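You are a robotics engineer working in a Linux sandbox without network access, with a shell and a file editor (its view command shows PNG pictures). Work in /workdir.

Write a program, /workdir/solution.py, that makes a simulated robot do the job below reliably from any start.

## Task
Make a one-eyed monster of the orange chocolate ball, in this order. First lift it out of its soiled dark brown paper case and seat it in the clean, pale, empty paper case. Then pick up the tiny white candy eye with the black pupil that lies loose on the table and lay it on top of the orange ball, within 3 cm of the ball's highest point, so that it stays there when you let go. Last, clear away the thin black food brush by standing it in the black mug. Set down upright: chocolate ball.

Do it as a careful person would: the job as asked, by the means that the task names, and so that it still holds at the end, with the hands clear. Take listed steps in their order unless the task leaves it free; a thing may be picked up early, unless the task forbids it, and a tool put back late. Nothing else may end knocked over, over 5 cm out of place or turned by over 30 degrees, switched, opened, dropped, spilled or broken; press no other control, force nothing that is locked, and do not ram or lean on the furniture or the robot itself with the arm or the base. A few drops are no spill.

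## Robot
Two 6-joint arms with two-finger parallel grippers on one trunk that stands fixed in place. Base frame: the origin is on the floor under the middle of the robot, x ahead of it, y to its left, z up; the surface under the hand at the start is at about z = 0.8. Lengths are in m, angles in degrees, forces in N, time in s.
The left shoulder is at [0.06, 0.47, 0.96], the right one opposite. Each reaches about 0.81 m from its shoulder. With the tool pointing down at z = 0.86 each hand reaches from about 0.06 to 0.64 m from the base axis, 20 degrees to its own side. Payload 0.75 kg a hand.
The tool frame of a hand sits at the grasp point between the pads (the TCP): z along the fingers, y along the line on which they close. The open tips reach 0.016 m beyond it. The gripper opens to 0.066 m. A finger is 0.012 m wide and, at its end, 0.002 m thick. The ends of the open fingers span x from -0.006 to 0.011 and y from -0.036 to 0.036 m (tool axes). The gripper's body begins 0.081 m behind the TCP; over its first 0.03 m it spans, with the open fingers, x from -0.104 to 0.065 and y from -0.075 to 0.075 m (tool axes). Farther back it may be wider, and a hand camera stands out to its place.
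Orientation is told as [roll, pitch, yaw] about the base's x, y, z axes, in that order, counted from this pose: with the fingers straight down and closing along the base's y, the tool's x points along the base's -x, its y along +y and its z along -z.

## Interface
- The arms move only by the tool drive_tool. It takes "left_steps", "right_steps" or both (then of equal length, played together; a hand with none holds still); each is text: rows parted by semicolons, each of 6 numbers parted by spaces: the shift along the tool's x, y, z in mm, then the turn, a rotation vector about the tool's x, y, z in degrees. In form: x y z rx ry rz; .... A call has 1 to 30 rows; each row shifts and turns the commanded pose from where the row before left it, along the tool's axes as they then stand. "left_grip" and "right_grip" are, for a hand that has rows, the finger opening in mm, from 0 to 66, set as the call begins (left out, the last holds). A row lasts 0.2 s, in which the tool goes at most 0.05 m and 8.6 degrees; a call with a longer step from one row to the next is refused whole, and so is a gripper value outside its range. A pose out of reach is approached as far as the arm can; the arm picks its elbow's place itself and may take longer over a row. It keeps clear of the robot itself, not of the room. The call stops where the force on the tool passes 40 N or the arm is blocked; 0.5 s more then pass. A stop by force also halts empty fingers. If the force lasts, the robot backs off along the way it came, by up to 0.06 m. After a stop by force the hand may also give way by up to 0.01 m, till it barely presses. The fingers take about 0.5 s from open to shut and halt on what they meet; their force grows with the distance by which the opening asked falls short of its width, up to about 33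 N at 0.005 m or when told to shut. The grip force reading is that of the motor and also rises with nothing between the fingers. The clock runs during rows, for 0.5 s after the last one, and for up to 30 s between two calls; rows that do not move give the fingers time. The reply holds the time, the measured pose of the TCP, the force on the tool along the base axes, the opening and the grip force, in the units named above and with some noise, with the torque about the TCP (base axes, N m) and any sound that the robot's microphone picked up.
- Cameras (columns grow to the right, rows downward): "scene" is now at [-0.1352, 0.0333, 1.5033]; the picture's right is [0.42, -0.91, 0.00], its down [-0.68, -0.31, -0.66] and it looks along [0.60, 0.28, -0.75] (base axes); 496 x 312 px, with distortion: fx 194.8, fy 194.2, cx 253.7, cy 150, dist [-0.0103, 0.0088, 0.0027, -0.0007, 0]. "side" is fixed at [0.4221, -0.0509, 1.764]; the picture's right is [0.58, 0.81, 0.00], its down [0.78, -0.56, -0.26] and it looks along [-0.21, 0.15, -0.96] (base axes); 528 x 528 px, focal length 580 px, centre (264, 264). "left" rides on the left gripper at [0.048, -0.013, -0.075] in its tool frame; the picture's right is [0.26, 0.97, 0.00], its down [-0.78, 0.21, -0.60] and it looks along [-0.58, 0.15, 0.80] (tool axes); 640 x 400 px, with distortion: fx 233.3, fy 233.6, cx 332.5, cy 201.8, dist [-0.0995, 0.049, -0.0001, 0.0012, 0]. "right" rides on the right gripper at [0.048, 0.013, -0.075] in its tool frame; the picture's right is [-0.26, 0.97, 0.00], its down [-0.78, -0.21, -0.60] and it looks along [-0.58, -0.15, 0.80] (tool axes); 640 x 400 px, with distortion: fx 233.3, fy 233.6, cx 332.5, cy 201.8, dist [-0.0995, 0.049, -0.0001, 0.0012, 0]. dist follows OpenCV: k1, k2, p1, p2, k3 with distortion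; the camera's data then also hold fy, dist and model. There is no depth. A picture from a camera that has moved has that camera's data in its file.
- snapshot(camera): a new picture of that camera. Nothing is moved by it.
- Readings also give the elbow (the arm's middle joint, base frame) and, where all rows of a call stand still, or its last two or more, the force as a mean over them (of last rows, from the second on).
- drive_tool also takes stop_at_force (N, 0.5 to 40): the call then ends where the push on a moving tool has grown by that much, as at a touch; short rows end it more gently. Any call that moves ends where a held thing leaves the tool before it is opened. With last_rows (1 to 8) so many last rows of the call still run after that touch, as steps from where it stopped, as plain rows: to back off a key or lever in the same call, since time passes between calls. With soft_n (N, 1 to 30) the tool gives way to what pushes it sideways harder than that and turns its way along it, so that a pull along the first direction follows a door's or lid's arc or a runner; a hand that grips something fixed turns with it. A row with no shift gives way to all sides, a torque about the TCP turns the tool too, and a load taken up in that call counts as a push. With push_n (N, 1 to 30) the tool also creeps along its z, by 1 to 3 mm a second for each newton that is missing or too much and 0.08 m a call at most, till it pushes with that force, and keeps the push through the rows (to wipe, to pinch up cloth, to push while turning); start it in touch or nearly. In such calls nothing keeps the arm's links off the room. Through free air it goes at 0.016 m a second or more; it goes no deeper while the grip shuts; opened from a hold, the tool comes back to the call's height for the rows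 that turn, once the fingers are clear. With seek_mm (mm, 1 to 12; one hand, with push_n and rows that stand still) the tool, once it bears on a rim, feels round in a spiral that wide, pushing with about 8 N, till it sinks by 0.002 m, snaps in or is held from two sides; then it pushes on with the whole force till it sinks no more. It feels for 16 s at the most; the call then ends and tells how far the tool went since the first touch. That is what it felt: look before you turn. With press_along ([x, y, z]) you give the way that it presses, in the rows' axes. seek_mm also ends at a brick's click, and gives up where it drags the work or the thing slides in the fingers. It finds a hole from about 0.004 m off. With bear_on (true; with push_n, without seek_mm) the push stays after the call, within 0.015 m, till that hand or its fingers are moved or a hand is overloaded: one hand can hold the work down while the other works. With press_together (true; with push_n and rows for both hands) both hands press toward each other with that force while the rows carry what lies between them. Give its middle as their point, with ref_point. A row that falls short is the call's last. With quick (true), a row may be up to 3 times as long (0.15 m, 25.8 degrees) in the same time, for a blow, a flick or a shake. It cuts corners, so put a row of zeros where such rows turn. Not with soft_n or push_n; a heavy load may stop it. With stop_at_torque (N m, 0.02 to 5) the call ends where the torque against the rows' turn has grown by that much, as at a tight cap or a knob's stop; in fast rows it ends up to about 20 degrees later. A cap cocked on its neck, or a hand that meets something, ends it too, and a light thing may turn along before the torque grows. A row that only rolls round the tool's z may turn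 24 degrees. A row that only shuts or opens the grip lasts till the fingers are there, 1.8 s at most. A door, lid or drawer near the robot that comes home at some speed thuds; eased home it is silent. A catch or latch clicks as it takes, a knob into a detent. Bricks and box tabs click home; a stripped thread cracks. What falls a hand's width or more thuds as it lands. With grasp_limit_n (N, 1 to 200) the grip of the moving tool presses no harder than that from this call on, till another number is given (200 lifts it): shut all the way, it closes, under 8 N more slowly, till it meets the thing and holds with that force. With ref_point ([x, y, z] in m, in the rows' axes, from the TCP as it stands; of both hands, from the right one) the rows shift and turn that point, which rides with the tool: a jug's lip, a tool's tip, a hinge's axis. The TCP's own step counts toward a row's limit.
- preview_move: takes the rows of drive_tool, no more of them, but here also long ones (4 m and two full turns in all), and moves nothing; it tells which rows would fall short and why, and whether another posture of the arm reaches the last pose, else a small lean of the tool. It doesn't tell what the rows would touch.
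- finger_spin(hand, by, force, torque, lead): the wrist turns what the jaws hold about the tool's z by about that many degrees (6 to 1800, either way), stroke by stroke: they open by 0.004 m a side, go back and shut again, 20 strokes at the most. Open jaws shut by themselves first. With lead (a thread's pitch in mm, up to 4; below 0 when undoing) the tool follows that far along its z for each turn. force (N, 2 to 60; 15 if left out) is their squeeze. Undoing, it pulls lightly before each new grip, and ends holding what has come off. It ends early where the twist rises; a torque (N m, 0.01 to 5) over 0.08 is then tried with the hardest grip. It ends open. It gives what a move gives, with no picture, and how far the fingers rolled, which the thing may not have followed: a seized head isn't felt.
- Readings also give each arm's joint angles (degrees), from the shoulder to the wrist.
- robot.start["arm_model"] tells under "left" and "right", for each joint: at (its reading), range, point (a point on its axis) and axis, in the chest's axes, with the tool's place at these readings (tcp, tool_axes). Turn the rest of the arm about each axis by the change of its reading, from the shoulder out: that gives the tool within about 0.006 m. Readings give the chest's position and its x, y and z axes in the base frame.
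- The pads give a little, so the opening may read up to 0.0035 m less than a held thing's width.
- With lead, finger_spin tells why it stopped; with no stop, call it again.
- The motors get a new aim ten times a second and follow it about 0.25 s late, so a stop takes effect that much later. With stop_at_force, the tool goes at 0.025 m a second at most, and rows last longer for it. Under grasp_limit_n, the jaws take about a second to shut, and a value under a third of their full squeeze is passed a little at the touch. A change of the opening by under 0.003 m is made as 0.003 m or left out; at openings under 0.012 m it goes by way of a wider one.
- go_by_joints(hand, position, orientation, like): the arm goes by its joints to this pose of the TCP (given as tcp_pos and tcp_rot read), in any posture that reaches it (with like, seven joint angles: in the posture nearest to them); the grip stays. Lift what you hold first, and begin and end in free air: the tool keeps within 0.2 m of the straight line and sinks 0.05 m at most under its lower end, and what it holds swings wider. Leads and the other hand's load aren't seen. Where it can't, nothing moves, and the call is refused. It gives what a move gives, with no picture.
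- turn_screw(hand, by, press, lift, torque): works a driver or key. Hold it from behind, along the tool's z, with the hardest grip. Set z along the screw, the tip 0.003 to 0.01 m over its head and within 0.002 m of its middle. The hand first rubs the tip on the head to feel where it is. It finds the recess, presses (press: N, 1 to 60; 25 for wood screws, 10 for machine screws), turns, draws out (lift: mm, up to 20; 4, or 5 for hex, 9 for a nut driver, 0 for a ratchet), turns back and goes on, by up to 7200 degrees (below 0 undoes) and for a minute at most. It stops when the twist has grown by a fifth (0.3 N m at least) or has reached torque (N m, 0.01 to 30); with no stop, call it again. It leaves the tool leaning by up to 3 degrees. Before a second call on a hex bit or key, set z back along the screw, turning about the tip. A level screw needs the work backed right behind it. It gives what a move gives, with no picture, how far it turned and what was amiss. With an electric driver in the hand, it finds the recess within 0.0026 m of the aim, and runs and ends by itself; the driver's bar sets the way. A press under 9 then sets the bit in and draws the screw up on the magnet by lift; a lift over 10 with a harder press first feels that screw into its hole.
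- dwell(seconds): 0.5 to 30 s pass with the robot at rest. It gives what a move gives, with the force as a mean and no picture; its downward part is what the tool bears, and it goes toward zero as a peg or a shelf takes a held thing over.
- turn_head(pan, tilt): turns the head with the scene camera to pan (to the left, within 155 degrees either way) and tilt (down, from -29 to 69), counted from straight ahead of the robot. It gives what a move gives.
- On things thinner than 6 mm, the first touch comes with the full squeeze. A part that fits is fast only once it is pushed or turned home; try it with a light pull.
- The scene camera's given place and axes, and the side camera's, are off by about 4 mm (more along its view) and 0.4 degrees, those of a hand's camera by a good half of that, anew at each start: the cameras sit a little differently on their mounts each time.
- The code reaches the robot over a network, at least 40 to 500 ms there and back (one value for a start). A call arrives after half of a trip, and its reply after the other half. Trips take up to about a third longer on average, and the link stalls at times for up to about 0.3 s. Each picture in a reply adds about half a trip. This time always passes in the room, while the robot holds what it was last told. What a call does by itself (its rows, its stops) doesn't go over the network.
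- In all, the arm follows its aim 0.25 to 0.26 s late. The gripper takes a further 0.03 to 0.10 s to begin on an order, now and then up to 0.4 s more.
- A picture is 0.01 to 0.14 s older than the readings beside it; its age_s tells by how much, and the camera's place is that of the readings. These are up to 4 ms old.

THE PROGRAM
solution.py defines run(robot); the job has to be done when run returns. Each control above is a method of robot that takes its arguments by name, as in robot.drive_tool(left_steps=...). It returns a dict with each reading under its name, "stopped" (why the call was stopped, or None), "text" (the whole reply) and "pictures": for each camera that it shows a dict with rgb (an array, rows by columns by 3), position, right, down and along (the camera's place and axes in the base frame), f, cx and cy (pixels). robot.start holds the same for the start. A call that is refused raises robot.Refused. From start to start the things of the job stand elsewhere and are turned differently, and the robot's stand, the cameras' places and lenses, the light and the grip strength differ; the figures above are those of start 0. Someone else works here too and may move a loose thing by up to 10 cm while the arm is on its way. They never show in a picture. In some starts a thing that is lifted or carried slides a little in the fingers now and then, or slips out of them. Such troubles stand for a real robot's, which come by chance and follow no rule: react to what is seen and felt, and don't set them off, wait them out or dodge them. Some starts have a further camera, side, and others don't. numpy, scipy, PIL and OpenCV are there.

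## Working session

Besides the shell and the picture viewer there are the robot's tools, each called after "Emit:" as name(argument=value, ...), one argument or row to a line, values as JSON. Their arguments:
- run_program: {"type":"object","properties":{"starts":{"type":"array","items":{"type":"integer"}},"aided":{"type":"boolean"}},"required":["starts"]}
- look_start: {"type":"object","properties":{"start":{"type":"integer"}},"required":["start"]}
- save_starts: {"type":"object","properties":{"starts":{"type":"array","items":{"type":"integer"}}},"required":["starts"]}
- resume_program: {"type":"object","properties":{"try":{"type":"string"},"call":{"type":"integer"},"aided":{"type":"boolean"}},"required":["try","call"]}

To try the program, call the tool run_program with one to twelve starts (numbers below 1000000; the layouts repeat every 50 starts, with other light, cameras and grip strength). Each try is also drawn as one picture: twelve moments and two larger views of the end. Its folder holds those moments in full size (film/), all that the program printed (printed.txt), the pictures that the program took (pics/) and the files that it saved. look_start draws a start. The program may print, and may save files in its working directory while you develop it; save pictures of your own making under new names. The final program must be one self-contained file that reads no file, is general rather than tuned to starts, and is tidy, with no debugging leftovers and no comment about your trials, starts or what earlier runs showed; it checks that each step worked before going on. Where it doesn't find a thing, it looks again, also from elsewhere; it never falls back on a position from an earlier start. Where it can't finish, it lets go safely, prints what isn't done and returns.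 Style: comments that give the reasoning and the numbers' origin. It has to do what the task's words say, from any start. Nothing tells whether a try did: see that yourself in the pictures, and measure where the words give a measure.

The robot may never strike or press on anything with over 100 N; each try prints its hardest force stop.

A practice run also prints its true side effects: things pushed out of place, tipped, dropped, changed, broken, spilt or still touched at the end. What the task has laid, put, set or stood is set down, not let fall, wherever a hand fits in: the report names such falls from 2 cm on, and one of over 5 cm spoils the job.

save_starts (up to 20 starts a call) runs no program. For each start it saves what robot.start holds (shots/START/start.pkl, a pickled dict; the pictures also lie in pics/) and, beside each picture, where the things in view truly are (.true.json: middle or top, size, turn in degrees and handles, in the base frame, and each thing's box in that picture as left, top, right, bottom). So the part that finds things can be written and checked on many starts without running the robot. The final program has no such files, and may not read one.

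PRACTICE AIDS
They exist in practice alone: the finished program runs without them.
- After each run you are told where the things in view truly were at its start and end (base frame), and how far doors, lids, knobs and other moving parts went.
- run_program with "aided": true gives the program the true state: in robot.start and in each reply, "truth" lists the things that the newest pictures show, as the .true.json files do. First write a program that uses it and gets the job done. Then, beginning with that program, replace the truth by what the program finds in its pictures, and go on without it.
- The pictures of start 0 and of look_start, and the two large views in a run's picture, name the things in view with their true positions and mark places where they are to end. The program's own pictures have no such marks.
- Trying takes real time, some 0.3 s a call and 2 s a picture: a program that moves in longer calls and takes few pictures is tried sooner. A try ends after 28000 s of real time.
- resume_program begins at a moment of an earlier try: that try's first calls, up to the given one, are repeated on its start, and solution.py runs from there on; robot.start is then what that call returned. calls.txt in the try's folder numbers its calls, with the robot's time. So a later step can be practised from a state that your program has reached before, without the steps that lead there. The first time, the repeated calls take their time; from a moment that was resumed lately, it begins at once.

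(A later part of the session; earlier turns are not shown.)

View /workdir/pics/a.png

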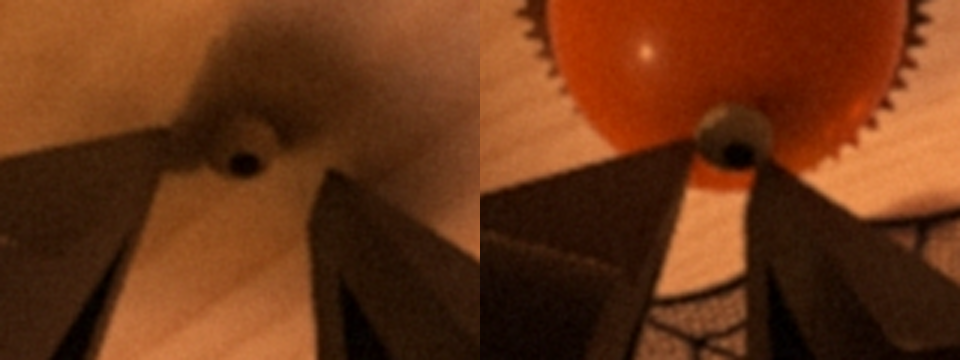

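```bash
cd /workdir && ls && wc -l src/* && cat src/i_job.py
```

```text
allv.py
build.sh
caserows.pkl
common.py
dev.sh
disc.pkl
e1.py
e40.py
e41.py
e42.py
e43.py
e44.py
e45.py
e46.py
e47.py
e48.py
e49.py
e50.py
e51.py
e52.py
e53.py
e54.py
e55.py
e56.py
e57.py
e58.py
e59.py
e60.py
e61.py
e62.py
e63.py
e64.py
e65.py
e66.py
e67.py
e68.py
e69.py
e70.py
e71.py
ed.py
ev.py
fallen.pkl
fallen2.pkl
feet.pkl
final.sh
fing.py
fing2.py
fingfit.pkl
handviews.pkl
hv.py
jl.py
lg.py
lib.py
map.npy
mont.py
mugrows.pkl
mugviews.pkl
offl.py
old
pics
plot.py
pm.py
poses.pkl
pv.py
pw.py
rel.pkl
rp.py
rpl.py
runs
shots
sm.py
solution.py
src
start0
t1.py
t10.py
t11.py
t12.py
t13.py
t14.py
t15.py
t16.py
t17.py
t18.py
t19.py
t2.py
t20.py
t21.py
t22.py
t23.py
t24.py
t25.py
t26.py
t27.py
t28.py
t29.py
t3.py
t30.py
t31.py
t32.py
t33.py
t34.py
t35.py
t36.py
t37.py
t38.py
t39.py
t4.py
t40.py
t41.py
t42.py
t43.py
t44.py
t45.py
t46.py
t47.py
t48.py
t49.py
t5.py
t50.py
t51.py
t52.py
t53.py
t54.py
t55.py
t56.py
t6.py
t60.py
t61.py
t62.py
t63.py
t64.py
t65.py
t66.py
t67.py
t68.py
t69.py
t7.py
t70.py
t71.py
t72.py
t73.py
t74.py
t75.py
t76.py
t77.py
t78.py
t79.py
t8.py
t80.py
t81.py
t82.py
t83.py
t84.py
t85.py
t86.py
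t9.py
tmap.py
vis0.py
x1.py
x2.py
x3.py
x4.py
x5.py
x6.py
    18 src/a_head.py
   132 src/b_const.py
   123 src/c_view.py
   307 src/d_arm.py
   139 src/e_cal.py
    98 src/f1_ball.py
    75 src/f2_eye.py
   140 src/f3_case.py
   103 src/f4_brush.py
   129 src/g_room.py
   322 src/h_work.py
   540 src/i_job.py
    49 src/z_dev.py
  2175 total
# ---------------------------------------------------------------- the job

BRUSH_LEAN = np.radians(22)     # in the mug, where it then has 17 mm of play all round
LEANS = np.radians(range(10, 60, 5))    # at more, the gripper's body would meet the table


def ball_cost(lean, tilt):
    """A small lean leaves the hand more room. From 20 degrees on, the ball would tip over."""
    return 0.6 * lean + (tilt / np.radians(12)) ** 2


def eye_cost(lean, tilt):
    """Beyond a lean of 20 degrees the pads barely reach the eye's rim; it may land a little tilted."""
    return 0.6 * lean + 3 * max(lean - np.radians(20), 0) + (tilt / np.radians(22)) ** 2


def ball_grasp(ball, tool):
    """The tips reach 6.5 mm past the ball's middle; any deeper, they would meet the case's wall."""
    return ball + tool @ [-0.001, 0, 0.0065]


def flat_grasp(base, tool):
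    """The tips' lowest corners are level with a flat thing's base, and short of its middle.

    The pads' edges slope up from there, so what they cover 1 mm above the table has its middle
    2.4 mm ahead of the corners at a lean of 10 degrees, and 0.5 mm at 35.
    """
    edge = np.copysign(1, tool[2, 0]) * tool[:, 0]
    return base + TIP_HALF * edge - (0.0032 - 0.0048 * edge[2]) * unit(at_height(edge, 0))


class Job(Worker):
    """The three steps. Each has a check that goes by a fresh picture."""

    def cornered(self, name):
        """No grasp has room. Unless the mug has gone meanwhile, the next may pass closer by things."""
        self.watch_mug()
        self.room.daring = min(self.room.daring + 0.004, 0.012)
        return Trouble("neither hand can take the %s to its place" % name)

    def plan_transfer(self, name, start, end, grasp, mm, cost, base=-UP):
        """The arm and the two tool axes for taking a thing, whose base faces this way, to end.

        cost is given the hand's lean at start and the thing's tilt at end.
        """
        room, options = self.room, []
        for arm in self.arms:
            picks = [pick for lean in LEANS for pick in room.grasps(arm, start, lean, grasp, mm, [name])]
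            puts = [best(room.grasps(arm, end, lean, grasp, mm, [name])) for lean in LEANS]
            options += [(0.8 * min(first, last) + 0.1 * (first + last)
                         - cost(lean_of(pick), tilt_of(put @ pick.T @ base)), arm, pick, put)
                        for first, pick in picks for last, put in puts if min(first, last) > -5]
        if not options:
            raise self.cornered(name)
        merit, arm, pick, put = best(options)  # DEV
        print("# plan", name, arm.side, np.degrees(lean_of(pick)), merit, round(np.degrees(lean_of(put))), round(np.degrees(tilt_of(put @ pick.T @ base))))  # DEV
        return best(options)[1:]

    def inspect(self, arm, name, tip, tool, mm):
        """Measure a thing from where the hand stands off before it goes to tip."""
        self.hover(arm, stand_off(tip, tool), tool)
        if arm.mm != mm:
            arm.grip(mm)
        place = self.measure(name, arm.look())
        self.watch_mug()
        return place

    def deliver(self, name, go_to, find):
        """Take the held thing to another, and follow if that has been moved meanwhile.

        go_to brings the hand to the noted place and returns the tool axes for it; find gives
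        the place that the hand's camera shows there, or None.
        """
        room, hold = self.room, self.hold
        for _ in range(4):
            before = room.at[name]
            tool = go_to(before)
            self.check_hold()
            place = find(before)
            if place is not None and apart(place, before) < MOVED:
                return place, tool
            if place is None:
                place = self.sight(name, self.head_view())
            if place is None:       # the arm may hide it from the head
                self.hover(hold.arm, hold.tip + 0.045 * UP, hold.tool)
                place = self.sight(name, self.head_view())
            if place is None:
                raise room.lose(name)
            room.note(name, place)
        raise room.lose(name)

    # ------------------------------------------------------------ the ball

    def move_ball(self):
        """Take the ball to the clean case, or, if it lies tilted in there, turn it in its place."""
        room = self.room
        seat = at_height(room.at["clean case"], BALL_Z)
        arm, pick, put = self.plan_transfer("ball", room.at["ball"], seat, ball_grasp, FULL_OPEN,
                                            ball_cost, room.foot)
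        if room.seat != "clean case":
            self.inspect(arm, "clean case", ball_grasp(seat, put), put, FULL_OPEN)
        ball = self.inspect(arm, "ball", ball_grasp(room.at["ball"], pick), pick, FULL_OPEN)
        # 20 mm higher the jaws have 4 mm of play, and the ball's size gives its distance to 1 mm.
        arm.slide(ball_grasp(ball, pick) + 0.02 * UP, pick, within=0.0015)
        ball = self.measure("ball", arm.look())
        tip = ball_grasp(ball, pick)
        arm.slide(tip + 0.018 * UP, pick, within=0.001)
        arm.slide(tip, pick, step=0.004, free=False)
        print("# miss", 1000 * (tip - arm.pose()[0]) @ pick)  # DEV
        if np.linalg.norm(tip - arm.pose()[0]) > 0.005:
            raise Trouble("the fingers haven't got round the ball")
        seat = at_height(room.at["clean case"], BALL_Z)
        held, foot = (ball - arm.pose()[0]) @ pick * [1, 0, 1], room.foot @ pick
        skin = BALL_R * np.vstack([UP, -UP, circle(8), 0.7 * (circle(8) - UP), 0.7 * (circle(8) + UP)]) @ pick
        self.pick_up(arm, "ball", BALL_SQUEEZE, (0.058, 0.0655), held + skin)
        room.seat = None

        def look_at_hand():
            """Note where the ball is between the fingers, for it may slide; the picture without it."""
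            view, (tip, tool) = arm.look(), arm.pose()
            shown = self.ball_in_hand(view)
            if shown is not None:
                held[:], arm.load = shown, shown + skin
            view.hide(tip + tool @ held, BALL_R)
            return view

        def go_to(case):
            # The ball is carried low, 14 mm above the rims, so that a slip is a short fall.
            _, tool = best(room.grasps(arm, at_height(case, BALL_Z), lean_of(put), ball_grasp, FULL_OPEN))
            self.hover(arm, at_height(case, BALL_Z + 0.042) - tool @ held, tool)
            return tool

        def find(case):
            rhythm, place = find_pleats(look_at_hand(), case)
            print("# pleats", rhythm, 1000 * (place - case))  # DEV
            if rhythm < 0.24:       # a rim that the ball half hides has 0.3 or more, wood up to 0.2
                return None
            # Half a rim is good to 3 mm; within that, the earlier look at all of it counts.
            return case if apart(place, case) < 0.003 else place

        seen = True
        if not room.upright:
            seen, foot = self.see_foot(seat + 0.09 * UP, held, foot)
            _, put = best((merit - ball_cost(0, tilt_of(tool @ foot)) - 99 * (merit < -5), tool)
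                          for lean in LEANS
                          for merit, tool in room.grasps(arm, seat, lean, ball_grasp, FULL_OPEN))
            print("# foot", foot, np.degrees(lean_of(put)), np.degrees(tilt_of(put @ foot)))  # DEV
        case, put = self.deliver("clean case", go_to, find)
        room.note("clean case", case)
        seat = at_height(case, BALL_Z)
        arm.slide(seat + 0.016 * UP - put @ held, put, step=0.008, within=0.003)
        look_at_hand()
        # Seated, it would take the fingertips 4 mm into the case, where they can wedge in the
        # pleats. So they stop that short, and 2 mm more for what the arm's height may be off.
        if arm.lower(seat + 0.006 * UP - put @ held, put, past=0):
            arm.lower(arm.pose()[0] + 0.004 * UP, put, past=0)
        self.let_go(seat)
        # Within 15 degrees it drops onto its foot; else it may roll on, but keeps the direction.
        tilt = tilt_of(put @ foot)
        room.upright = seen and tilt < np.radians(15)
        room.foot = rot(max(tilt, FOOT_TILT) * heading(np.arctan2(*(put @ foot)[1::-1]) - np.pi / 2)) @ -UP
        if tilt < np.radians(15):
            room.foot = -UP

    def see_foot(self, place, held, guess):
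        """Show the held ball to the other hand: whether its foot was seen, and its way in tool axes."""
        room, arm = self.room, self.hold.arm
        other = self.arms[arm is self.arms[0]]

        def poses(hand, offset):
            """The ways in which a hand can have place at an offset from its tips."""
            points = np.vstack([hand_points(hand.opening), hand.load])
            tools = [attitude(hand.bearing(place) + np.radians(turn), np.radians(lean))
                     for turn in range(-75, 76, 15) for lean in range(20, 111, 10)]
            return [(place - tool @ offset, tool) for tool in tools
                    if room.merit(hand, [(place - tool @ offset, tool)], points) > 0.2]

        # Each pair of poses in which the hands face each other shows one side of the ball.
        pairs = [(-(seeing[1] @ SIGHT) @ shown[1], shown, seeing) for shown, seeing in
                 itertools.product(poses(arm, held), poses(other, 0.2 * SIGHT + other.lens_place))
                 if shown[1][:, 2] @ seeing[1][:, 2] < 0.2]
        ways = tilts(np.pi, 0.25)[..., 2]
        chance = np.exp(3 * ways @ guess) * np.sinc(np.arccos(ways[:, 2]) / np.pi)    # evens out the grid
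        for _ in range(4 if pairs else 0):
            _, side, shown, seeing = best((chance @ (ways @ pair[0] > 0.72), *pair) for pair in pairs)
            self.hover(arm, *shown)
            self.check_hold()
            self.travel(other, other.joints(*seeing))
            view = other.look()
            way, share = fit_ball(view, place - view.place)
            clearness, foot = find_foot(view, view.place + way)
            print("# see foot", np.degrees([np.arccos(side @ guess), lean_of(shown[1]), lean_of(seeing[1])]), share, clearness, np.degrees(tilt_of(foot)))  # DEV
            if share > 0.3 and clearness > 0.25:    # shadows and highlights reach 0.2
                return True, foot @ arm.pose()[1]
            chance *= np.where(ways @ side > 0.72, 0.1, 1)
        return False, unit(chance @ ways)

    def find_seat(self):
        """See which case the ball is in, if any, after it has been set down or has fallen."""
        room = self.room
        for view in self.views_of(room.at["ball"], 0.18):
            ball = self.measure("ball", view)
            view.hide(ball, BALL_R)
            rhythm, case = find_pleats(view, ball)
            print("# seated", rhythm, 1000 * (case - ball), ball[2])  # DEV
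            # The case leaves the ball 4 mm of play. Lace, too, stays under this much rhythm.
            if rhythm > 0.32 and apart(case, ball) < 0.008:
                room.seat = min(CASES, key=lambda name: apart(room.at[name], ball))
                return room.note("ball", ball)
        room.seat, ball = "table", room.at["ball"]
        # On the table it needs 70 mm from a case's axis, so a case that was nearer has been moved.
        if apart(room.at["soiled case"], ball) < 0.07:
            room.at["soiled case"] = at_height(ball + 0.07 * unit(room.at["soiled case"] - ball), CASE_Z)
        if apart(room.at["clean case"], ball) < 0.065:
            raise room.lose("clean case")

    def ball_is_seated(self):
        if self.room.seat is None:
            self.find_seat()
        return self.room.seat == "clean case" and self.room.upright

    # ------------------------------------------------------------ the eye

    def search_eye(self):
        """Find the eye wherever it has rolled to, and however it lies."""
        room, blots = self.room, []
        hint = at_height(room.lost["eye"], TABLE)
        cases = sorted(CASES, key=lambda case: apart(room.at[case], hint))
        for view in itertools.chain(self.scan(hint), *(self.look_under(case, hint) for case in cases)):
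            for score, place in self.find("eye", view)[:1]:
                print("# search eye", [score, 1000 * place])  # DEV
                # A faint sight may be a speck, unless it shows in the same place from elsewhere.
                if score > 0.3 or any(self.find("eye", other, around(place, 0.007))
                                      for other in self.views_of(place, 0.18)):
                    return room.note("eye", place)
            blots += [(score, place, view) for score, place in find_blots(view, around(hint, 0.16))
                      if all(apart(place, knot) > 0.008 for knot in room.knots)
                      and view.threads(place, 0.012) < 0.03 and place[0] > room.front
                      and not room.covers(place, view, ("mug", "ball") + CASES)]
            print("# blots", [(score, 1000 * place[:2]) for score, place, v in blots if v is view])  # DEV
            if len(agreed(blots)) >= 3:
                self.topple_eye(np.mean([place for _, place, _ in agreed(blots)], 0))
                blots = []
        raise Missing("the eye is nowhere to be seen")

    def nudge(self, stroke, mm, without, shun=np.zeros(3)):
        """Draw the fingertips slowly along the table; False if no hand has room for it.

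        stroke gives, for a hand's tool axes, where they begin and end. The jaws are set across shun.
        """
        room, options = self.room, []
        for arm, turn in itertools.product(self.arms, range(-60, 61, 15)):
< truncated lines 433-437 >
...ptions)
        if merit < -5:
            return False
        first, last = stroke(tool)
        self.hover(arm, at_height(first, SAFE_Z), tool)
        arm.grip(mm, 8)
        arm.slide(first + 0.012 * UP, tool, within=0.002)
        arm.slide(first, tool, step=0.004, within=0.0015)
        arm.slide(last, tool, step=0.004, free=False)
        arm.slide(last + 0.005 * unit(first - last) + 0.01 * UP, tool, step=0.004, free=False)
        arm.rise(0.045)
        return True

    def topple_eye(self, blot):
        """Take a new blot for the eye on its edge, and push it over with a pad, 7 mm up.

        Along its plane it only rolls; the next push then goes across the way that it has rolled.
        """
        room = self.room
        rolled = at_height(blot - room.knots[-1], 0) if room.knots else np.zeros(3)
        room.knots.append(blot)     # if it doesn't move, it is something else
        first, away = at_height(blot, TABLE + 0.007), blot - room.at["ball"]
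        if self.nudge(lambda tool: (first, first + np.copysign(0.024, tool[:, 1] @ away) * tool[:, 1]),
                      AJAR, (), unit(rolled) if 0 < np.linalg.norm(rolled) < 0.06 else np.zeros(3)):
            room.lost["eye"] = blot
            raise Trouble("the eye may have stood on its edge")

    def shift_case(self, name, place, length):
        """Push a case by this length away from a place; in all by 35 mm at most, of the 50 allowed."""
        room, case = self.room, self.room.at[name]
        length = min(length, 0.035 - room.pushed[name])
        if length < 0.005:
            return
        room.pushed[name] += length
        out, moved = unit(at_height(place - case, 0)), room.on_spot(case)
        # The tips pass over the eye; where they meet the rim, the shut fingers are 15 mm thick.
        touch = at_height(case, TABLE + 0.016) + (CASE_R + 0.0075) * out
        if self.nudge(lambda _: (touch + 0.012 * out, touch - length * out), 0, moved + ["eye"]):
            room.at.update({name: room.at[name] - length * out for name in moved})

    def look_under(self, name, hint):
        """Pictures of what a case's rim has hidden on the side toward hint."""
        case = self.room.at[name]
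        self.shift_case(name, hint, 0.025)
        yield from self.views_of(at_height(case, TABLE) + 0.035 * unit(at_height(hint - case, 0)), 0.18)

    def place_eye(self):
        room = self.room
        if "eye" in room.lost:
            self.search_eye()
        eye = at_height(room.at["eye"], TABLE)
        for name in CASES:      # 60 mm from a case's axis the open fingers have room from most sides
            spare = apart(room.at[name], eye) - 2 * room.daring
            if spare < 0.05:
                self.shift_case(name, eye, min(0.062 - spare, 0.025))
        top = room.at["ball"] + BALL_R * UP
        arm, pick, put = self.plan_transfer("eye", eye, top, flat_grasp, AJAR, eye_cost)
        # Seen from where the eye will be let go, the ball's place shares the arm's errors there.
        ball = self.inspect(arm, "ball", top, put, AJAR)
        arm.slide(ball + (BALL_R + 0.015) * UP, put)
        self.measure("ball", arm.look())
        eye = at_height(self.inspect(arm, "eye", flat_grasp(eye, pick), pick, AJAR), TABLE)
        arm.slide(flat_grasp(eye, pick) + 0.012 * UP, pick, within=0.0015)
        from_above = arm.look()
        eye = at_height(self.measure("eye", from_above), TABLE)
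        for _ in range(6):
            tip = flat_grasp(eye, pick)
            arm.slide(tip + 0.008 * UP, pick, within=0.0015)
            if not arm.lower(tip, pick):
                raise Trouble("the fingers don't meet the table")
            # The touch tells the table's height as this arm reads it, and so the eye's distance.
            floor = eye[2] + arm.pose()[0][2] - tip[2]
            # Down here the fingers' shadows may blot it out; then the look from above has to do.
            sights = [sight for view in (arm.look(), from_above)
                      for sight in find_eyes(view, around(eye, MOVED), floor + EYE_H, wary=False)[:1]]
            if not sights:
                raise room.lose("eye")
            eye = at_height((sights[0] if sights[0][0] > 0.25 else best(sights))[1], floor)
            miss = (flat_grasp(eye, pick) - arm.pose()[0]) @ pick
            print("# eye miss", 1000 * miss, 1000 * floor, [s[0] for s in sights])  # DEV
            # The more the pads lean, the less they cover; across, the jaws centre the eye by themselves.
            if abs(miss[0]) < 0.0025 * np.cos(lean_of(pick)) ** 2 and abs(miss[1]) < 0.0045:
                break
            arm.rise(0.008)
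        else:
            raise Trouble("the fingers don't come down on either side of the eye")
        held = (eye - arm.pose()[0]) @ arm.pose()[1] * [1, 0, 1]
        # The pads give 1.4 mm. A narrower hold is up on the eye's dome, and would soon slip off it.
        self.pick_up(arm, "eye", EYE_SQUEEZE, (0.0086 - 0.002 * room.whim, 0.012), held[None])

        def release_point(ball, tool):
            # Fingers that touch the ball would rock it as they open, and an eye that falls by 4 mm
            # may tumble off. So they stop between the two; heights are known to about 1 mm.
            return ball + (BALL_R + 0.0018) * UP - tool @ held

        def go_to(ball):
            _, tool = best(room.grasps(arm, ball + BALL_R * UP, lean_of(put), flat_grasp, AJAR))
            self.carry_low(arm, release_point(ball, tool) + 0.003 * UP, tool)
            return tool

        ball, put = self.deliver("ball", go_to, lambda _: self.sight("ball", arm.look()))
        room.note("ball", ball)
        tip = release_point(ball, put)
        for attempt in range(4):
            touched = arm.lower(tip, put, past=0)
            here = arm.pose()[0]
            print("# over ball", 1000 * (here - tip), touched)  # DEV
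            if touched:
                tip = at_height(tip, here[2] + 0.001)
            elif apart(here, tip) < 0.002 + 0.0007 * attempt and here[2] > tip[2] - 0.001:
                break
        self.check_hold()
        self.let_go(ball + (BALL_R + EYE_H) * UP)

    def carry_low(self, arm, tip, tool):
        """Carry the eye along the table, round what is in the way, and up only next to the ball.

        Only the last 4 mm of the fingers hold it. Should it slip out, it drops flat from down
        there, whereas from higher up it would tumble and roll away.
        """
        room, (here, now) = self.room, arm.pose()
        points, turn = np.vstack([hand_points(arm.opening), arm.load]), rotvec(tool @ now.T)
        start = at_height(here, max(self.hold.tip[2], TABLE + 0.002) + 0.012)   # 5 mm over the brush
        # The way up, 65 mm beside the ball's top and over it: shares of those 65 mm, and heights.
        climb = ((1, -0.025), (0.95, 0.007), (0.5, 0.013), (0, 0.009), (0, 0.002))
        routes = []
        for aside, bow in itertools.product(0.065 * circle(12), (0, 0.04, -0.04, 0.08, -0.08)):
            way = at_height(tip + aside, start[2]) - start
            parts = np.linspace(0, 1, int(np.hypot(np.linalg.norm(way), 2.2 * bow) / 0.02) + 2)
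            across = bow * unit(np.cross(UP, way))
            routes.append([(start + part * way + np.sin(np.pi * part) * across, rot(turn * part) @ now)
                           for part in parts]
                          + [(tip + share * aside + z * UP, tool) for share, z in climb])
        for route in sorted(routes, key=len):
            if all(place[0] >= min(room.front + 0.03, start[0])
                   and room.clearance(place, axes, points) > 0.002 for place, axes in route[:-1]):
                path = [arm.joints(*pose) for pose in route]
                if all(q is not None for q in path):
                    print("# low route", len(path))  # DEV
                    return arm.follow(path)
        self.hover(arm, tip + 0.012 * UP, tool)

    def eye_is_on_ball(self):
        """Look at the ball's top if the eye was put there, or slipped out near it."""
        room = self.room
        last, reach = (room.lost["eye"], 0.07) if "eye" in room.lost else (room.at["eye"], 0.026)
        if apart(last, room.at["ball"]) > reach:
            return False
        for view in itertools.islice(self.views_of(room.at["ball"], 0.2), 3):
            clearness, place = eye_on_ball(view, self.measure("ball", view))
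            print("# eye on ball", clearness, 1000 * (place - room.at["ball"]))  # DEV
            if clearness > 0.13:
                room.note("eye", place)
                return True
        if "eye" in room.at:
            room.lose("eye")
        return False

    # ------------------------------------------------------------ the brush

    def plan_standing(self, arm, ends, mug):
        """(merit, tip, tool) at which a brush, given by its ends in the hand, stands in the mug."""
        way = unit(ends[1] - ends[0])
        pitch = np.arctan2(way[0], way[2])
        points, options = hand_points(AJAR / 1000), []
        for turn in range(-180, 180, 15):
            # Leaning from the hand, the brush tips out of the jaws and onto the rim by itself.
            tool = attitude(arm.bearing(mug) + np.radians(turn), pitch - np.sign(pitch) * BRUSH_LEAN)
            down = tool @ way
            foot = at_height(mug + down * (MUG_Z - MUG_FLOOR) / 2 / -down[2], MUG_FLOOR)
            tip = foot - tool @ ends[1]
            poses = [(tip, tool), (tip + 0.115 * UP, tool), (stand_off(tip, tool), tool)]
            options.append((self.room.merit(arm, poses, points, ["brush"]) - abs(turn) / 500, tip, tool))
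        return best(options)

    def stow_brush(self):
        room, options = self.room, []
        for view in itertools.islice(self.views_of(room.at["mug"], 0.25), 1):
            self.measure("mug", view)
        mug = room.at["mug"]

        def grasp(ends, tool, along=BRUSH_GRIP):
            return flat_grasp(at_height(ends[0] + along * unit(ends[1] - ends[0]), TABLE), tool)

        # The hand may face along the brush or against it. The bristles belong on top (order 1).
        for arm, order, facing, lean in itertools.product(self.arms, (1, -1), (1, -1), range(0, 50, 10)):
            ends = room.at["brush"][::order]
            way = facing * (ends[1] - ends[0])
            pick = attitude(np.arctan2(way[1], way[0]), np.radians(facing * lean))
            tip = grasp(ends, pick)
            poses = approach(tip, pick) + [(stand_off(grasp(ends, pick, 0.015), pick), pick)]
            merit = room.merit(arm, poses, hand_points(AJAR / 1000), ["brush"])
            if merit > -5:
                merit = min(merit, self.plan_standing(arm, (ends - tip) @ pick, room.at["mug"])[0])
                options.append((merit + 0.3 * order + 0.05 * facing - abs(lean - 20) / 200, arm, order, pick))
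        if not options or best(options)[0] < -5:
            raise self.cornered("brush")
        _, arm, order, pick = best(options)
        print("# plan brush", arm.side, _, order, 0, np.degrees(lean_of(pick)))  # DEV

        # The look is aimed nearer to the end than the grasp, so that no finger hides that end.
        ends = self.inspect(arm, "brush", grasp(room.at["brush"][::order], pick, 0.015), pick, AJAR)[::order]
        arm.slide(grasp(ends, pick) + 0.012 * UP, pick, within=0.002)
        way = unit(ends[1] - ends[0])
        shift = brush_nearby(arm.look(), ends[0] + BRUSH_GRIP * way, way)
        if shift is None:
            raise room.lose("brush")
        ends = ends + shift
        if not arm.lower(grasp(ends, pick), pick):
            raise Trouble("the fingers don't meet the table")
        ends = (ends - grasp(ends, pick)) @ pick
        self.pick_up(arm, "brush", BRUSH_SQUEEZE, (0.002, 0.008), np.linspace(*ends, 12))
        merit, tip, put = self.plan_standing(arm, ends, mug)
        print("# plan standing", merit)  # DEV
        if merit < -5:
            raise Trouble("this hand can't stand the brush in the mug")
        self.hover(arm, tip + 0.115 * UP, put)
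        self.check_hold()
        self.watch_mug()
        arm.slide(tip + 0.015 * UP, put)
        self.check_hold()
        arm.lower(tip, put)
        self.watch_mug()
        self.let_go(mug + 0.04 * UP, "standing brush")

    def brush_is_in_mug(self):
        room = self.room
        if "standing brush" not in room.at:
            return False
        for view in self.views_of(room.at["mug"], 0.22):
            dark = standing_brush(view, self.measure("mug", view))
            print("# brush in mug", dark)  # DEV
            if dark > 0.31:     # the brush is 0.4 to 0.7 darker, the edge of a shadow up to a quarter
                return True
        del room.at["standing brush"]
        room.lost["brush"] = room.at["mug"]
        raise Trouble("the brush doesn't show in the mug")

    # ------------------------------------------------------------ all of it

    def achieve(self, step, check, needs=(), attempts=16):
        """Try a step until its check passes; needs names the things whose places it goes by."""
        self.room.daring = 0.0
        for attempt in range(attempts + 1):
            self.room.whim = min(0.12 * max(attempt - 1, 0), 0.4)
            try:
                if self.troubled:
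                    self.recover()
                    self.troubled = False
                for name in needs:
                    if name in self.room.lost:
                        self.search(name)
                if check():
                    return True
                if attempt < attempts:
                    step()
            # The last three come from a picture in which a fit finds nothing to go by.
            except (Trouble, self.robot.Refused, ValueError, LookupError, cv2.error) as trouble:
                print("Trouble:", trouble)
                self.troubled = True
            except Missing as missing:
                print("Giving up:", missing)
                break
        return False


def run(robot):
    job = Job(robot)
    ball, eye, brush = ("seating the ball in the clean case", "laying the eye on the ball",
                        "standing the brush in the mug")
    steps = {ball: (job.move_ball, job.ball_is_seated, ("mug", "ball", "clean case")),
             eye: (job.place_eye, job.eye_is_on_ball, ("mug", "ball")),
             brush: (job.stow_brush, job.brush_is_in_mug, ("mug", "brush"))}
    undone = list(steps)
    if job.achieve(job.survey, lambda: job.surveyed, attempts=3):
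        while undone and job.achieve(*steps[undone[0]]):
            del undone[0]
    # The eye lies loose on a ball that may rock, so it gets one more look when all else is over.
    if not undone and not job.achieve(*steps[eye]):
        undone = [eye]
    if not job.achieve(job.recover, job.hands_are_clear, attempts=3):
        undone.append("getting the hands clear")
    print("Not done: " + "; ".join(undone) if undone else "All done.")
    robot.snapshot(camera="scene")  # DEV
```

```bash
cd /workdir && cat src/a_head.py src/b_const.py src/d_arm.py
```

```text
"""One-eyed chocolate monster: ball into the clean case, eye onto the ball, brush into the mug.

The arms' readings are off by several degrees and their joints stick, while the ball leaves
1 mm of play on either side of the open fingers. So the program first calibrates itself (each
hand camera against its fingertips, the joints against the table's pattern), then measures every
thing from close by just before it acts, and checks each step in a new picture.

Units are m, s, N and radians, unless a name or a comment says otherwise.
"""
import collections
import contextlib
import itertools

import cv2
import numpy as np
from scipy.ndimage import binary_closing, grey_closing, label, map_coordinates, uniform_filter1d
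from scipy.optimize import least_squares

# ---------------------------------------------------------------- sizes

TABLE = 0.8                     # height of the table top
UP = np.array([0.0, 0.0, 1.0])
BALL_R = 0.032
BALL_Z = TABLE + 0.033          # its middle, when it rests on a case's paper floor
FOOT_R = 0.012                  # of the flat foot that it stands on
FOOT_TILT = 2 * np.arctan(FOOT_R / BALL_R)      # tipped over, it rests on its side and the foot's edge
CASE_R = 0.0385                 # middle of the pleated rim
CASE_Z = TABLE + 0.029
PLEATS = 50
CASES = ("clean case", "soiled case")
EYE_H = 0.004
EYE_R = 0.0053
PUPIL_R = 0.0025
BRUSH_L = 0.153
BRUSH_Z = TABLE + 0.003         # its axis, when it lies on the table
BRUSH_GRIP = 0.035              # from its upper end: the fingers then stay 20 mm above the mug's rim
MUG_R = 0.039
RIM_R = 0.038                   # middle of its rim
MUG_Z = TABLE + 0.095
MUG_FLOOR = TABLE + 0.007

# The part of the table in which the hands can work: x from, x to, y from, y to.
ZONE = (0.16, 0.62, -0.36, 0.50)
BACK_X, BACK_Z = 0.645, 0.96    # behind it stand the decorations, the nearest candle this high
SAFE_Z = MUG_Z + 0.02           # fingertips at this height clear all that stands in it
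MOVED = 0.012                   # two looks at a thing that hasn't been moved agree within this

# The gripper in tool axes. The fingers are wedges that end in an edge 9.7 mm long and 2.2 mm
# thick. All poses below are those of TIP, the point midway between the two edges.
TIP = np.array([0.0035, 0.0, 0.0165])
TIP_HALF = 0.0049
TIP_THICK = 0.0022
FLARE_NEAR, FLARE_FAR = 0.208, 0.354    # slopes of a wedge's sides, toward and away from the camera
FLARE_OUT, FLARE_IN = 0.406, 0.095      # slopes of its back and of its pad
FULL_OPEN = 66                          # mm
AJAR = 24                               # mm; leaves the eye and the brush 7 mm of play on either side
BALL_SQUEEZE, EYE_SQUEEZE, BRUSH_SQUEEZE = 16, 8, 20


class Trouble(Exception):
    """A step did not go as planned; it can be begun anew from a fresh look."""


class Missing(Exception):
    """A thing doesn't show from anywhere, so trying again is of no use."""


# ---------------------------------------------------------------- geometry

def unit(v):
    return v / np.linalg.norm(v, axis=-1, keepdims=True)


def rot(vector):
    return cv2.Rodrigues(np.asarray(vector, float))[0]


def rotvec(matrix):
    return cv2.Rodrigues(np.ascontiguousarray(matrix))[0].ravel()


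def angle_about(axis, a, b):
    """The turn about a unit axis that brings a into the half plane of b."""
    return np.arctan2(axis @ np.cross(a, b), a @ b - (a @ axis) * (b @ axis))


def heading(angle):
    return np.stack([np.cos(angle), np.sin(angle), np.zeros_like(angle)], -1)


def circle(count):
    return heading(np.arange(count) * 2 * np.pi / count)


def attitude(yaw, lean):
    """Tool axes with the jaws level and the fingers leaning from straight down toward yaw."""
    return rot(UP * yaw) @ rot([0.0, -lean, 0.0]) @ np.diag([-1.0, 1.0, -1.0])


def lean_of(tool):
    return np.arcsin(-tool[2, 0])


def tilt_of(base):
    """How far from upright a thing is whose base faces this way."""
    return np.arccos(np.clip(-base[2], -1, 1))


def level_grid(zone, z, step):
    x, y = np.meshgrid(np.arange(zone[0], zone[1], step), np.arange(zone[2], zone[3], step),
                       indexing="ij")
    return np.stack([x, y, np.full_like(x, z)], -1)


def tilts(most, step=0.028):
    """Axes tilted every way from upright, by up to most; a step is 1 mm on the ball."""
    turns = level_grid((-most, most, -most, most), 0, step).reshape(-1, 3)
    return np.array([rot(turn) for turn in turns if np.linalg.norm(turn) < most])


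def at_height(point, z):
    return np.array([point[0], point[1], z])


def around(point, reach):
    """The part of the zone near a point."""
    x, y = np.clip(point[:2], ZONE[::2], ZONE[1::2])
    return (max(x - reach, ZONE[0]), min(x + reach, ZONE[1]),
            max(y - reach, ZONE[2]), min(y + reach, ZONE[3]))


def in_zone(points, zone):
    x, y = points[..., 0], points[..., 1]
    return (zone[0] < x) & (x < zone[1]) & (zone[2] < y) & (y < zone[3])


def apart(a, b):
    """Distance in plan; of two things with ends, the greater of the distances between them."""
    return float(np.linalg.norm((a - b)[..., :2], axis=-1).max())


def middle_of(place):
    return place.reshape(-1, 3).mean(0)


def best(options):
    """Of tuples that begin with a score, the one with the highest."""
    return max(options, key=lambda option: option[0])


# ---------------------------------------------------------------- one arm

JOINTS = [0, 1, 3, 4, 5, 6]     # the third of the seven readings is a joint that this arm lacks
LEVERS = np.array([0.6, 0.6, 0.45, 0.2, 0.2, 0.08])     # roughly, from each joint to the tips
# A joint starts to move when its aim lies this far below or above it. The shoulder carries the
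# arm, so its band shifts and widens with the wrist's reach, by SAG for each metre.
BAND = np.radians([[-0.12, 0.0, -0.8, -0.1, -0.25, -0.15], [0.12, 0.4, 0.05, 0.1, 0.2, 0.15]])
SAG = np.radians([[0, -5.5, 0, 0, 0, 0], [0, -1.35, 0, 0, 0, 0]])
# The share of a miss that goes into a band. It is small since each move also scatters by 0.2 degrees.
LEARNING = np.array([0.1, 0.25, 0.25, 0.1, 0.2, 0.1])


def finger_corners(opening, depths):
    """For each finger, the corners of its cross sections at these depths behind the tips."""
    return np.array([[[x, side * (opening / 2 + y), -d] for d in depths
                      for x in (TIP_HALF + FLARE_NEAR * d, -TIP_HALF - FLARE_FAR * d)
                      for y in (0.0, TIP_THICK + FLARE_OUT * d)] for side in (-1, 1)])


class Chain:
    """The arm's kinematics, from the robot's own model. Its last three axes meet in the wrist."""

    def __init__(self, model, chest):
        self.limits = np.radians(model["range"])[JOINTS]
        self.points = np.array(model["point"])[JOINTS] + chest
        self.axes = unit(np.array(model["axis"])[JOINTS])
        self.tool = rot(rotvec(np.transpose(model["tool_axes"])))
        self.tcp = np.array(model["tcp"]) + chest
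        # Restate the model for all joints at zero.
        self.tcp, self.tool, self.points, self.axes = self.walk(-np.radians(model["at"])[JOINTS])
        self.shoulder = self.points[1]
        self.upper = self.points[2] - self.shoulder
        self.fore = self.points[4] - self.points[2]
        self.wrist = self.tool.T @ (self.points[4] - self.tcp)
        self.straight = angle_about(self.axes[2], self.fore, self.upper)

    def walk(self, q):
        turn, shift, points, axes = np.eye(3), np.zeros(3), [], []
        for point, axis, angle in zip(self.points, self.axes, q):
            points.append(turn @ point + shift)
            axes.append(turn @ axis)
            turn = turn @ rot(axis * angle)
            shift = points[-1] - turn @ point
        return turn @ self.tcp + shift, turn @ self.tool, np.array(points), np.array(axes)

    def pose(self, q):
        return self.walk(q)[:2]

    def jacobian(self, q):
        tcp, _, points, axes = self.walk(q)
        return np.vstack([np.cross(axes, tcp - points).T, axes.T])

    def solve(self, tcp, tool):
        """Joint angles with the elbow up and the wrist bent down, or None out of reach."""
        a = self.axes
        reach = tcp + tool @ self.wrist - self.shoulder
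        upper, fore = np.linalg.norm(self.upper), np.linalg.norm(self.fore)
        bend = (reach @ reach - upper ** 2 - fore ** 2) / (2 * upper * fore)
        if abs(bend) > 1:
            return None
        q = np.zeros(6)
        q[0] = angle_about(a[0], np.cross(a[1], UP), reach)
        q[2] = self.straight + np.arccos(bend)
        q[1] = angle_about(a[1], self.upper + rot(a[2] * q[2]) @ self.fore,
                           rot(-a[0] * q[0]) @ reach)
        rest = (rot(a[0] * q[0]) @ rot(a[1] * q[1]) @ rot(a[2] * q[2])).T @ tool @ self.tool.T
        q[4] = np.arccos(np.clip(a[3] @ rest @ a[5] * np.sign(a[3] @ a[5]), -1, 1))
        q[3] = angle_about(a[3], rot(a[4] * q[4]) @ a[5], rest @ a[5])
        q[5] = angle_about(a[5], a[4], (rot(a[3] * q[3]) @ rot(a[4] * q[4])).T @ rest @ a[4])
        return q


class Arm:
    """One arm with its camera. Joint angles here are readings; poses are calibrated ones."""

    def __init__(self, robot, side):
        self.robot, self.side = robot, side
        self.sign = 1 if side == "left" else -1
        start = robot.start
        self.chain = Chain(start["arm_model"][side], np.array(start["chest position"]))
        self.offsets = np.zeros(6)      # true joint angles less their readings
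        self.tip = TIP.copy()           # the fingertips' true place on the wrist
        self.learnt = np.zeros((2, 6))  # what free moves have shown about the friction bands
        self.take(start)
        self.aim = self.q.copy()
        self.mm = FULL_OPEN             # the opening last asked for
        self.load = np.empty((0, 3))    # points of what it holds, from the tips in tool axes
        view = View(start["pictures"][side])
        tcp, tool = self.chain.pose(self.q)
        self.lens_place = tool.T @ (view.place - tcp) - TIP     # the camera, seen from the tips
        self.lens_axes = rot(rotvec(tool.T @ view.axes))

    def take(self, reply):
        """Note a reply's readings. The TCP is read finer than the joints, so it refines them."""
        q = np.radians(reply[self.side + "_joint angles"])[JOINTS]
        roll, pitch, yaw = np.radians(reply[self.side + "_tcp_rot"])
        tool = rot(UP * yaw) @ rot([0, pitch, 0]) @ rot([roll, 0, 0]) @ attitude(0, 0)
        tcp, rough = self.chain.pose(q)
        miss = np.r_[reply[self.side + "_tcp_pos"] - tcp, rotvec(tool @ rough.T)]
        # Weights are one over the readings' steps: 0.1 mm, 0.1 degrees.
        weight = np.repeat([1e4, 573.0], 3)
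        rows = np.vstack([self.chain.jacobian(q) * weight[:, None], np.eye(6) * 573.0])
        self.q = q + np.linalg.lstsq(rows, np.r_[miss * weight, np.zeros(6)], rcond=None)[0]
        self.opening = reply[self.side + "_opening"]
        self.squeeze = reply[self.side + "_finger_force"]  # DEV

    def pose(self, q=None):
        tcp, tool = self.chain.pose((self.q if q is None else q) + self.offsets)
        return tcp + tool @ self.tip, tool

    def joints(self, tip, tool):
        """Readings at which the fingertips have this pose, or None if the arm can't take it well."""
        q = self.chain.solve(tip - tool @ self.tip, tool)
        if q is None:
            return None
        q = q - self.offsets
        return q if self.leeway(q) > 0 else None

    def leeway(self, q):
        """How far the joints are from their stops and from a stretched elbow or a straight wrist.

        4 degrees are kept in hand at the stops for the friction bands; near the two singular
        postures small steps of the tool would take large ones of the joints.
        """
        limits = self.chain.limits
        return min((q - limits[:, 0]).min() - np.radians(4), (limits[:, 1] - q).min() - np.radians(4),
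                   q[2] - self.chain.straight - np.radians(14), q[4] - np.radians(12))

    def bearing(self, point):
        """The yaw at which the hand points away from its shoulder."""
        return np.arctan2(*(point - self.chain.shoulder)[1::-1])

    # ------------------------------------------------------------ motion

    def jump(self, q):
        """Go through free air by the joints. This also tells where the aim is after a stop."""
        tcp, tool = self.chain.pose(q)
        turn = tool @ attitude(0, 0).T
        angles = [np.arctan2(turn[2, 1], turn[2, 2]), -np.arcsin(turn[2, 0]),
                  np.arctan2(turn[1, 0], turn[0, 0])]
        self.take(self.robot.go_by_joints(
            hand=self.side, position=tcp.tolist(), orientation=np.degrees(angles).tolist(),
            like=np.degrees(np.insert(q, 2, 0.0)).tolist()))
        self.aim = q.copy()

    def send(self, aims, **options):
        """Play joint aims as rows of drive_tool, which allows 30 rows of 50 mm and 8.6 degrees."""
        rows, aim = [], self.aim
        tcp, tool = self.chain.pose(aim)
        for goal in aims:
            end, end_tool = self.chain.pose(goal)
            parts = int(max(np.linalg.norm(end - tcp) / 0.045,
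                            np.linalg.norm(rotvec(tool.T @ end_tool)) / np.radians(7.8))) + 1
            for q in np.linspace(aim, goal, parts + 1)[1:]:
                end, end_tool = self.chain.pose(q)
                row = np.r_[tool.T @ (end - tcp) * 1000, np.degrees(rotvec(tool.T @ end_tool))]
                rows.append((" ".join("%.4f" % value for value in row), q))
                tcp, tool = end, end_tool
            aim = goal
        for first in range(0, len(rows), 30):
            part = rows[first:first + 30]
            reply = self.robot.drive_tool(
                **{self.side + "_steps": "; ".join(text for text, _ in part)}, **options)
            self.take(reply)
            self.aim = part[-1][1].copy()
            if reply["stopped"]:
                self.aim = self.q.copy()
                raise Trouble("the %s arm was stopped: %s" % (self.side, reply["stopped"]))

    def band(self, q):
        return BAND + SAG * apart(self.chain.walk(q)[2][4], self.chain.shoulder) + self.learnt

    def follow(self, path, free=True):
        """Go along joint waypoints, one a row, with each joint's aim led by its friction band.

        With free false the hand may touch something, so nothing is learnt about the bands.
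        """
        last, lead, aims = self.q, self.aim - self.q, []
        way = np.zeros(6, int)
        for q in path:
            # A step that moves the tips by under 0.5 mm isn't worth crossing a band for.
            moving = np.abs(q - last) * LEVERS > 0.0005
            way = np.where(moving, np.sign(q - last), way).astype(int)
            lead = np.choose(way + 1, [self.band(q)[0], lead, self.band(q)[1]])
            if not aims:
                aims.append(last + lead)    # take up the slack first, so that all start together
            last = np.where(moving, q, last)
            aims.append(last + lead)
        self.send(aims + aims[-1:] * 2)     # two still rows let the joints come to rest
        if free:
            miss = np.clip(last - self.q, -np.radians(1), np.radians(1))
            self.learnt += LEARNING * miss * [way < 0, way > 0]

    def line(self, tip, tool, step, start=None):
        """Joint waypoints for a straight move of the fingertips, step apart."""
        here, now = self.pose(start)
        turn = rotvec(tool @ now.T)
        count = int(max(np.linalg.norm(tip - here) / step, np.linalg.norm(turn) / np.radians(6))) + 1
        path = []
        for part in np.arange(1, count + 1) / count:
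            turned = rot(turn * part) @ now
            q = self.chain.solve(here + (tip - here) * part - turned @ self.tip, turned)
            if q is None or self.leeway(q - self.offsets) < -np.radians(3.5):
                raise Trouble("the %s arm can't go straight there" % self.side)
            path.append(q - self.offsets)
        return path

    def slide(self, tip, tool=None, step=0.012, within=None, free=True):
        """Move straight; with within, correct until the fingertips are that near."""
        tool = self.pose()[1] if tool is None else tool
        self.follow(self.line(tip, tool, step), free)
        for _ in range(3 if within else 0):
            if np.linalg.norm(self.pose()[0] - tip) < within:
                break
            self.follow(self.line(tip, tool, step), free)

    def lower(self, tip, tool, past=0.012):
        """Go down to 4 mm above tip, then 2 mm at a time to past below it; True if held up before.

        With its joints on their bands' edges the hand follows such a step to 0.5 mm, so a lag of
        2 mm is a touch, of 2 to 3 N. Higher up than expected, it may be slack and has to be greater.
        """
        self.slide(tip + 0.004 * UP, tool, step=0.004, free=False)
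        aim, lag = None, 0.0
        for _ in range(16):
            here, now = self.pose()
            step = min(here[2] - tip[2] + past, 0.002)
            if step < 0.0005:
                break
            change = self.line(here - step * UP, now, 1)[-1] - self.q
            if aim is None:     # the joints that do most of the work have their slack taken up
                edges = self.q + self.band(self.q)
                aim = np.where(np.abs(change) * LEVERS < step / 2, self.aim, np.where(
                    change > 0, np.maximum(self.aim, edges[1]), np.minimum(self.aim, edges[0])))
            aim = aim + change
            self.send([aim] * 3)
            z = self.pose()[0][2]
            lag = 0.0 if here[2] - z > 0.7 * step else lag + step - max(here[2] - z, 0)
            print("# touch", 1000 * (self.pose()[0] - tip), 1000 * lag)  # DEV
            if here[2] - z < step / 2 and lag > 0.0018 + np.clip(z - tip[2] - 0.001, 0, 0.003):
                # Ease off to 1 mm: else the fingers would drag, or sink when they let go.
                self.send([aim - change * (lag - 0.001) / step] * 2)
                return True
        return False

    def raised(self, q, z):
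        """These joints, with the arm lifted at the shoulder until the tips are about at z."""
        tip = self.pose(q)[0]
        return q - np.eye(6)[1] * max(z - tip[2], 0) / apart(tip, self.chain.shoulder)

    def upward(self, height):
        """Waypoints straight up, or by the shoulder alone if the wrist is at a stop."""
        tip, tool = self.pose()
        try:
            return self.line(tip + height * UP, tool, 0.006)
        except Trouble:
            return [self.raised(self.q, tip[2] + height)]

    def rise(self, height):
        """Go up slowly and without learning: the fingers may be touching something."""
        self.follow(self.upward(height), free=False)

    def grip(self, mm, newtons=200):
        """Set the opening, and wait until the jaws stand still."""
        self.mm = mm
        self.send([self.aim] * 4, **{self.side + "_grip": mm, "grasp_limit_n": newtons})
        for _ in range(5):
            before = self.opening
            if abs(before - mm / 1000) < 0.001:
                break
            self.send([self.aim] * 2)
            if abs(self.opening - before) < 0.0003:
                break

    # ------------------------------------------------------------ the hand camera

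    def mount(self, view, q):
        tip, tool = self.pose(q)
        view.place, view.axes = tip + tool @ self.lens_place, tool @ self.lens_axes

    def look(self):
        view = View(self.robot.snapshot(camera=self.side)["pictures"][self.side])
        view.arm, view.q, view.opening = self, self.q.copy(), self.opening
        self.mount(view, self.q)
        self.mask_fingers(view)
        return view

    def mask_links(self, view):
        """Blank out the arm in the head's picture: its links are 60 mm thick, its hand 110 mm."""
        _, shoulder, elbow, _, wrist, _ = self.chain.walk(self.q + self.offsets)[2]
        tip, tool = self.pose()
        for first, last, radius in ((shoulder, elbow, 0.03), (elbow, wrist, 0.03),
                                    (wrist, tip - 0.05 * tool[:, 2], 0.055)):
            for point in np.linspace(first, last, 14):
                view.hide(point, radius)

    def mask_fingers(self, view):
        """Blank out the fingers, as far back as the camera sees them."""
        tip, tool = self.pose(view.q)
        view.free[:] = 1
        for corners in finger_corners(view.opening, (0.0, 0.08)):
            edges = np.linspace(corners[:, None], corners[None], 9).reshape(-1, 3)
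            pixels = np.clip(view.pixels(tip + edges @ tool.T), -2000, 2000)
            cv2.fillConvexPoly(view.free, cv2.convexHull(pixels.astype(np.int32)), 0)
        view.free = cv2.erode(view.free, disc(4))
```

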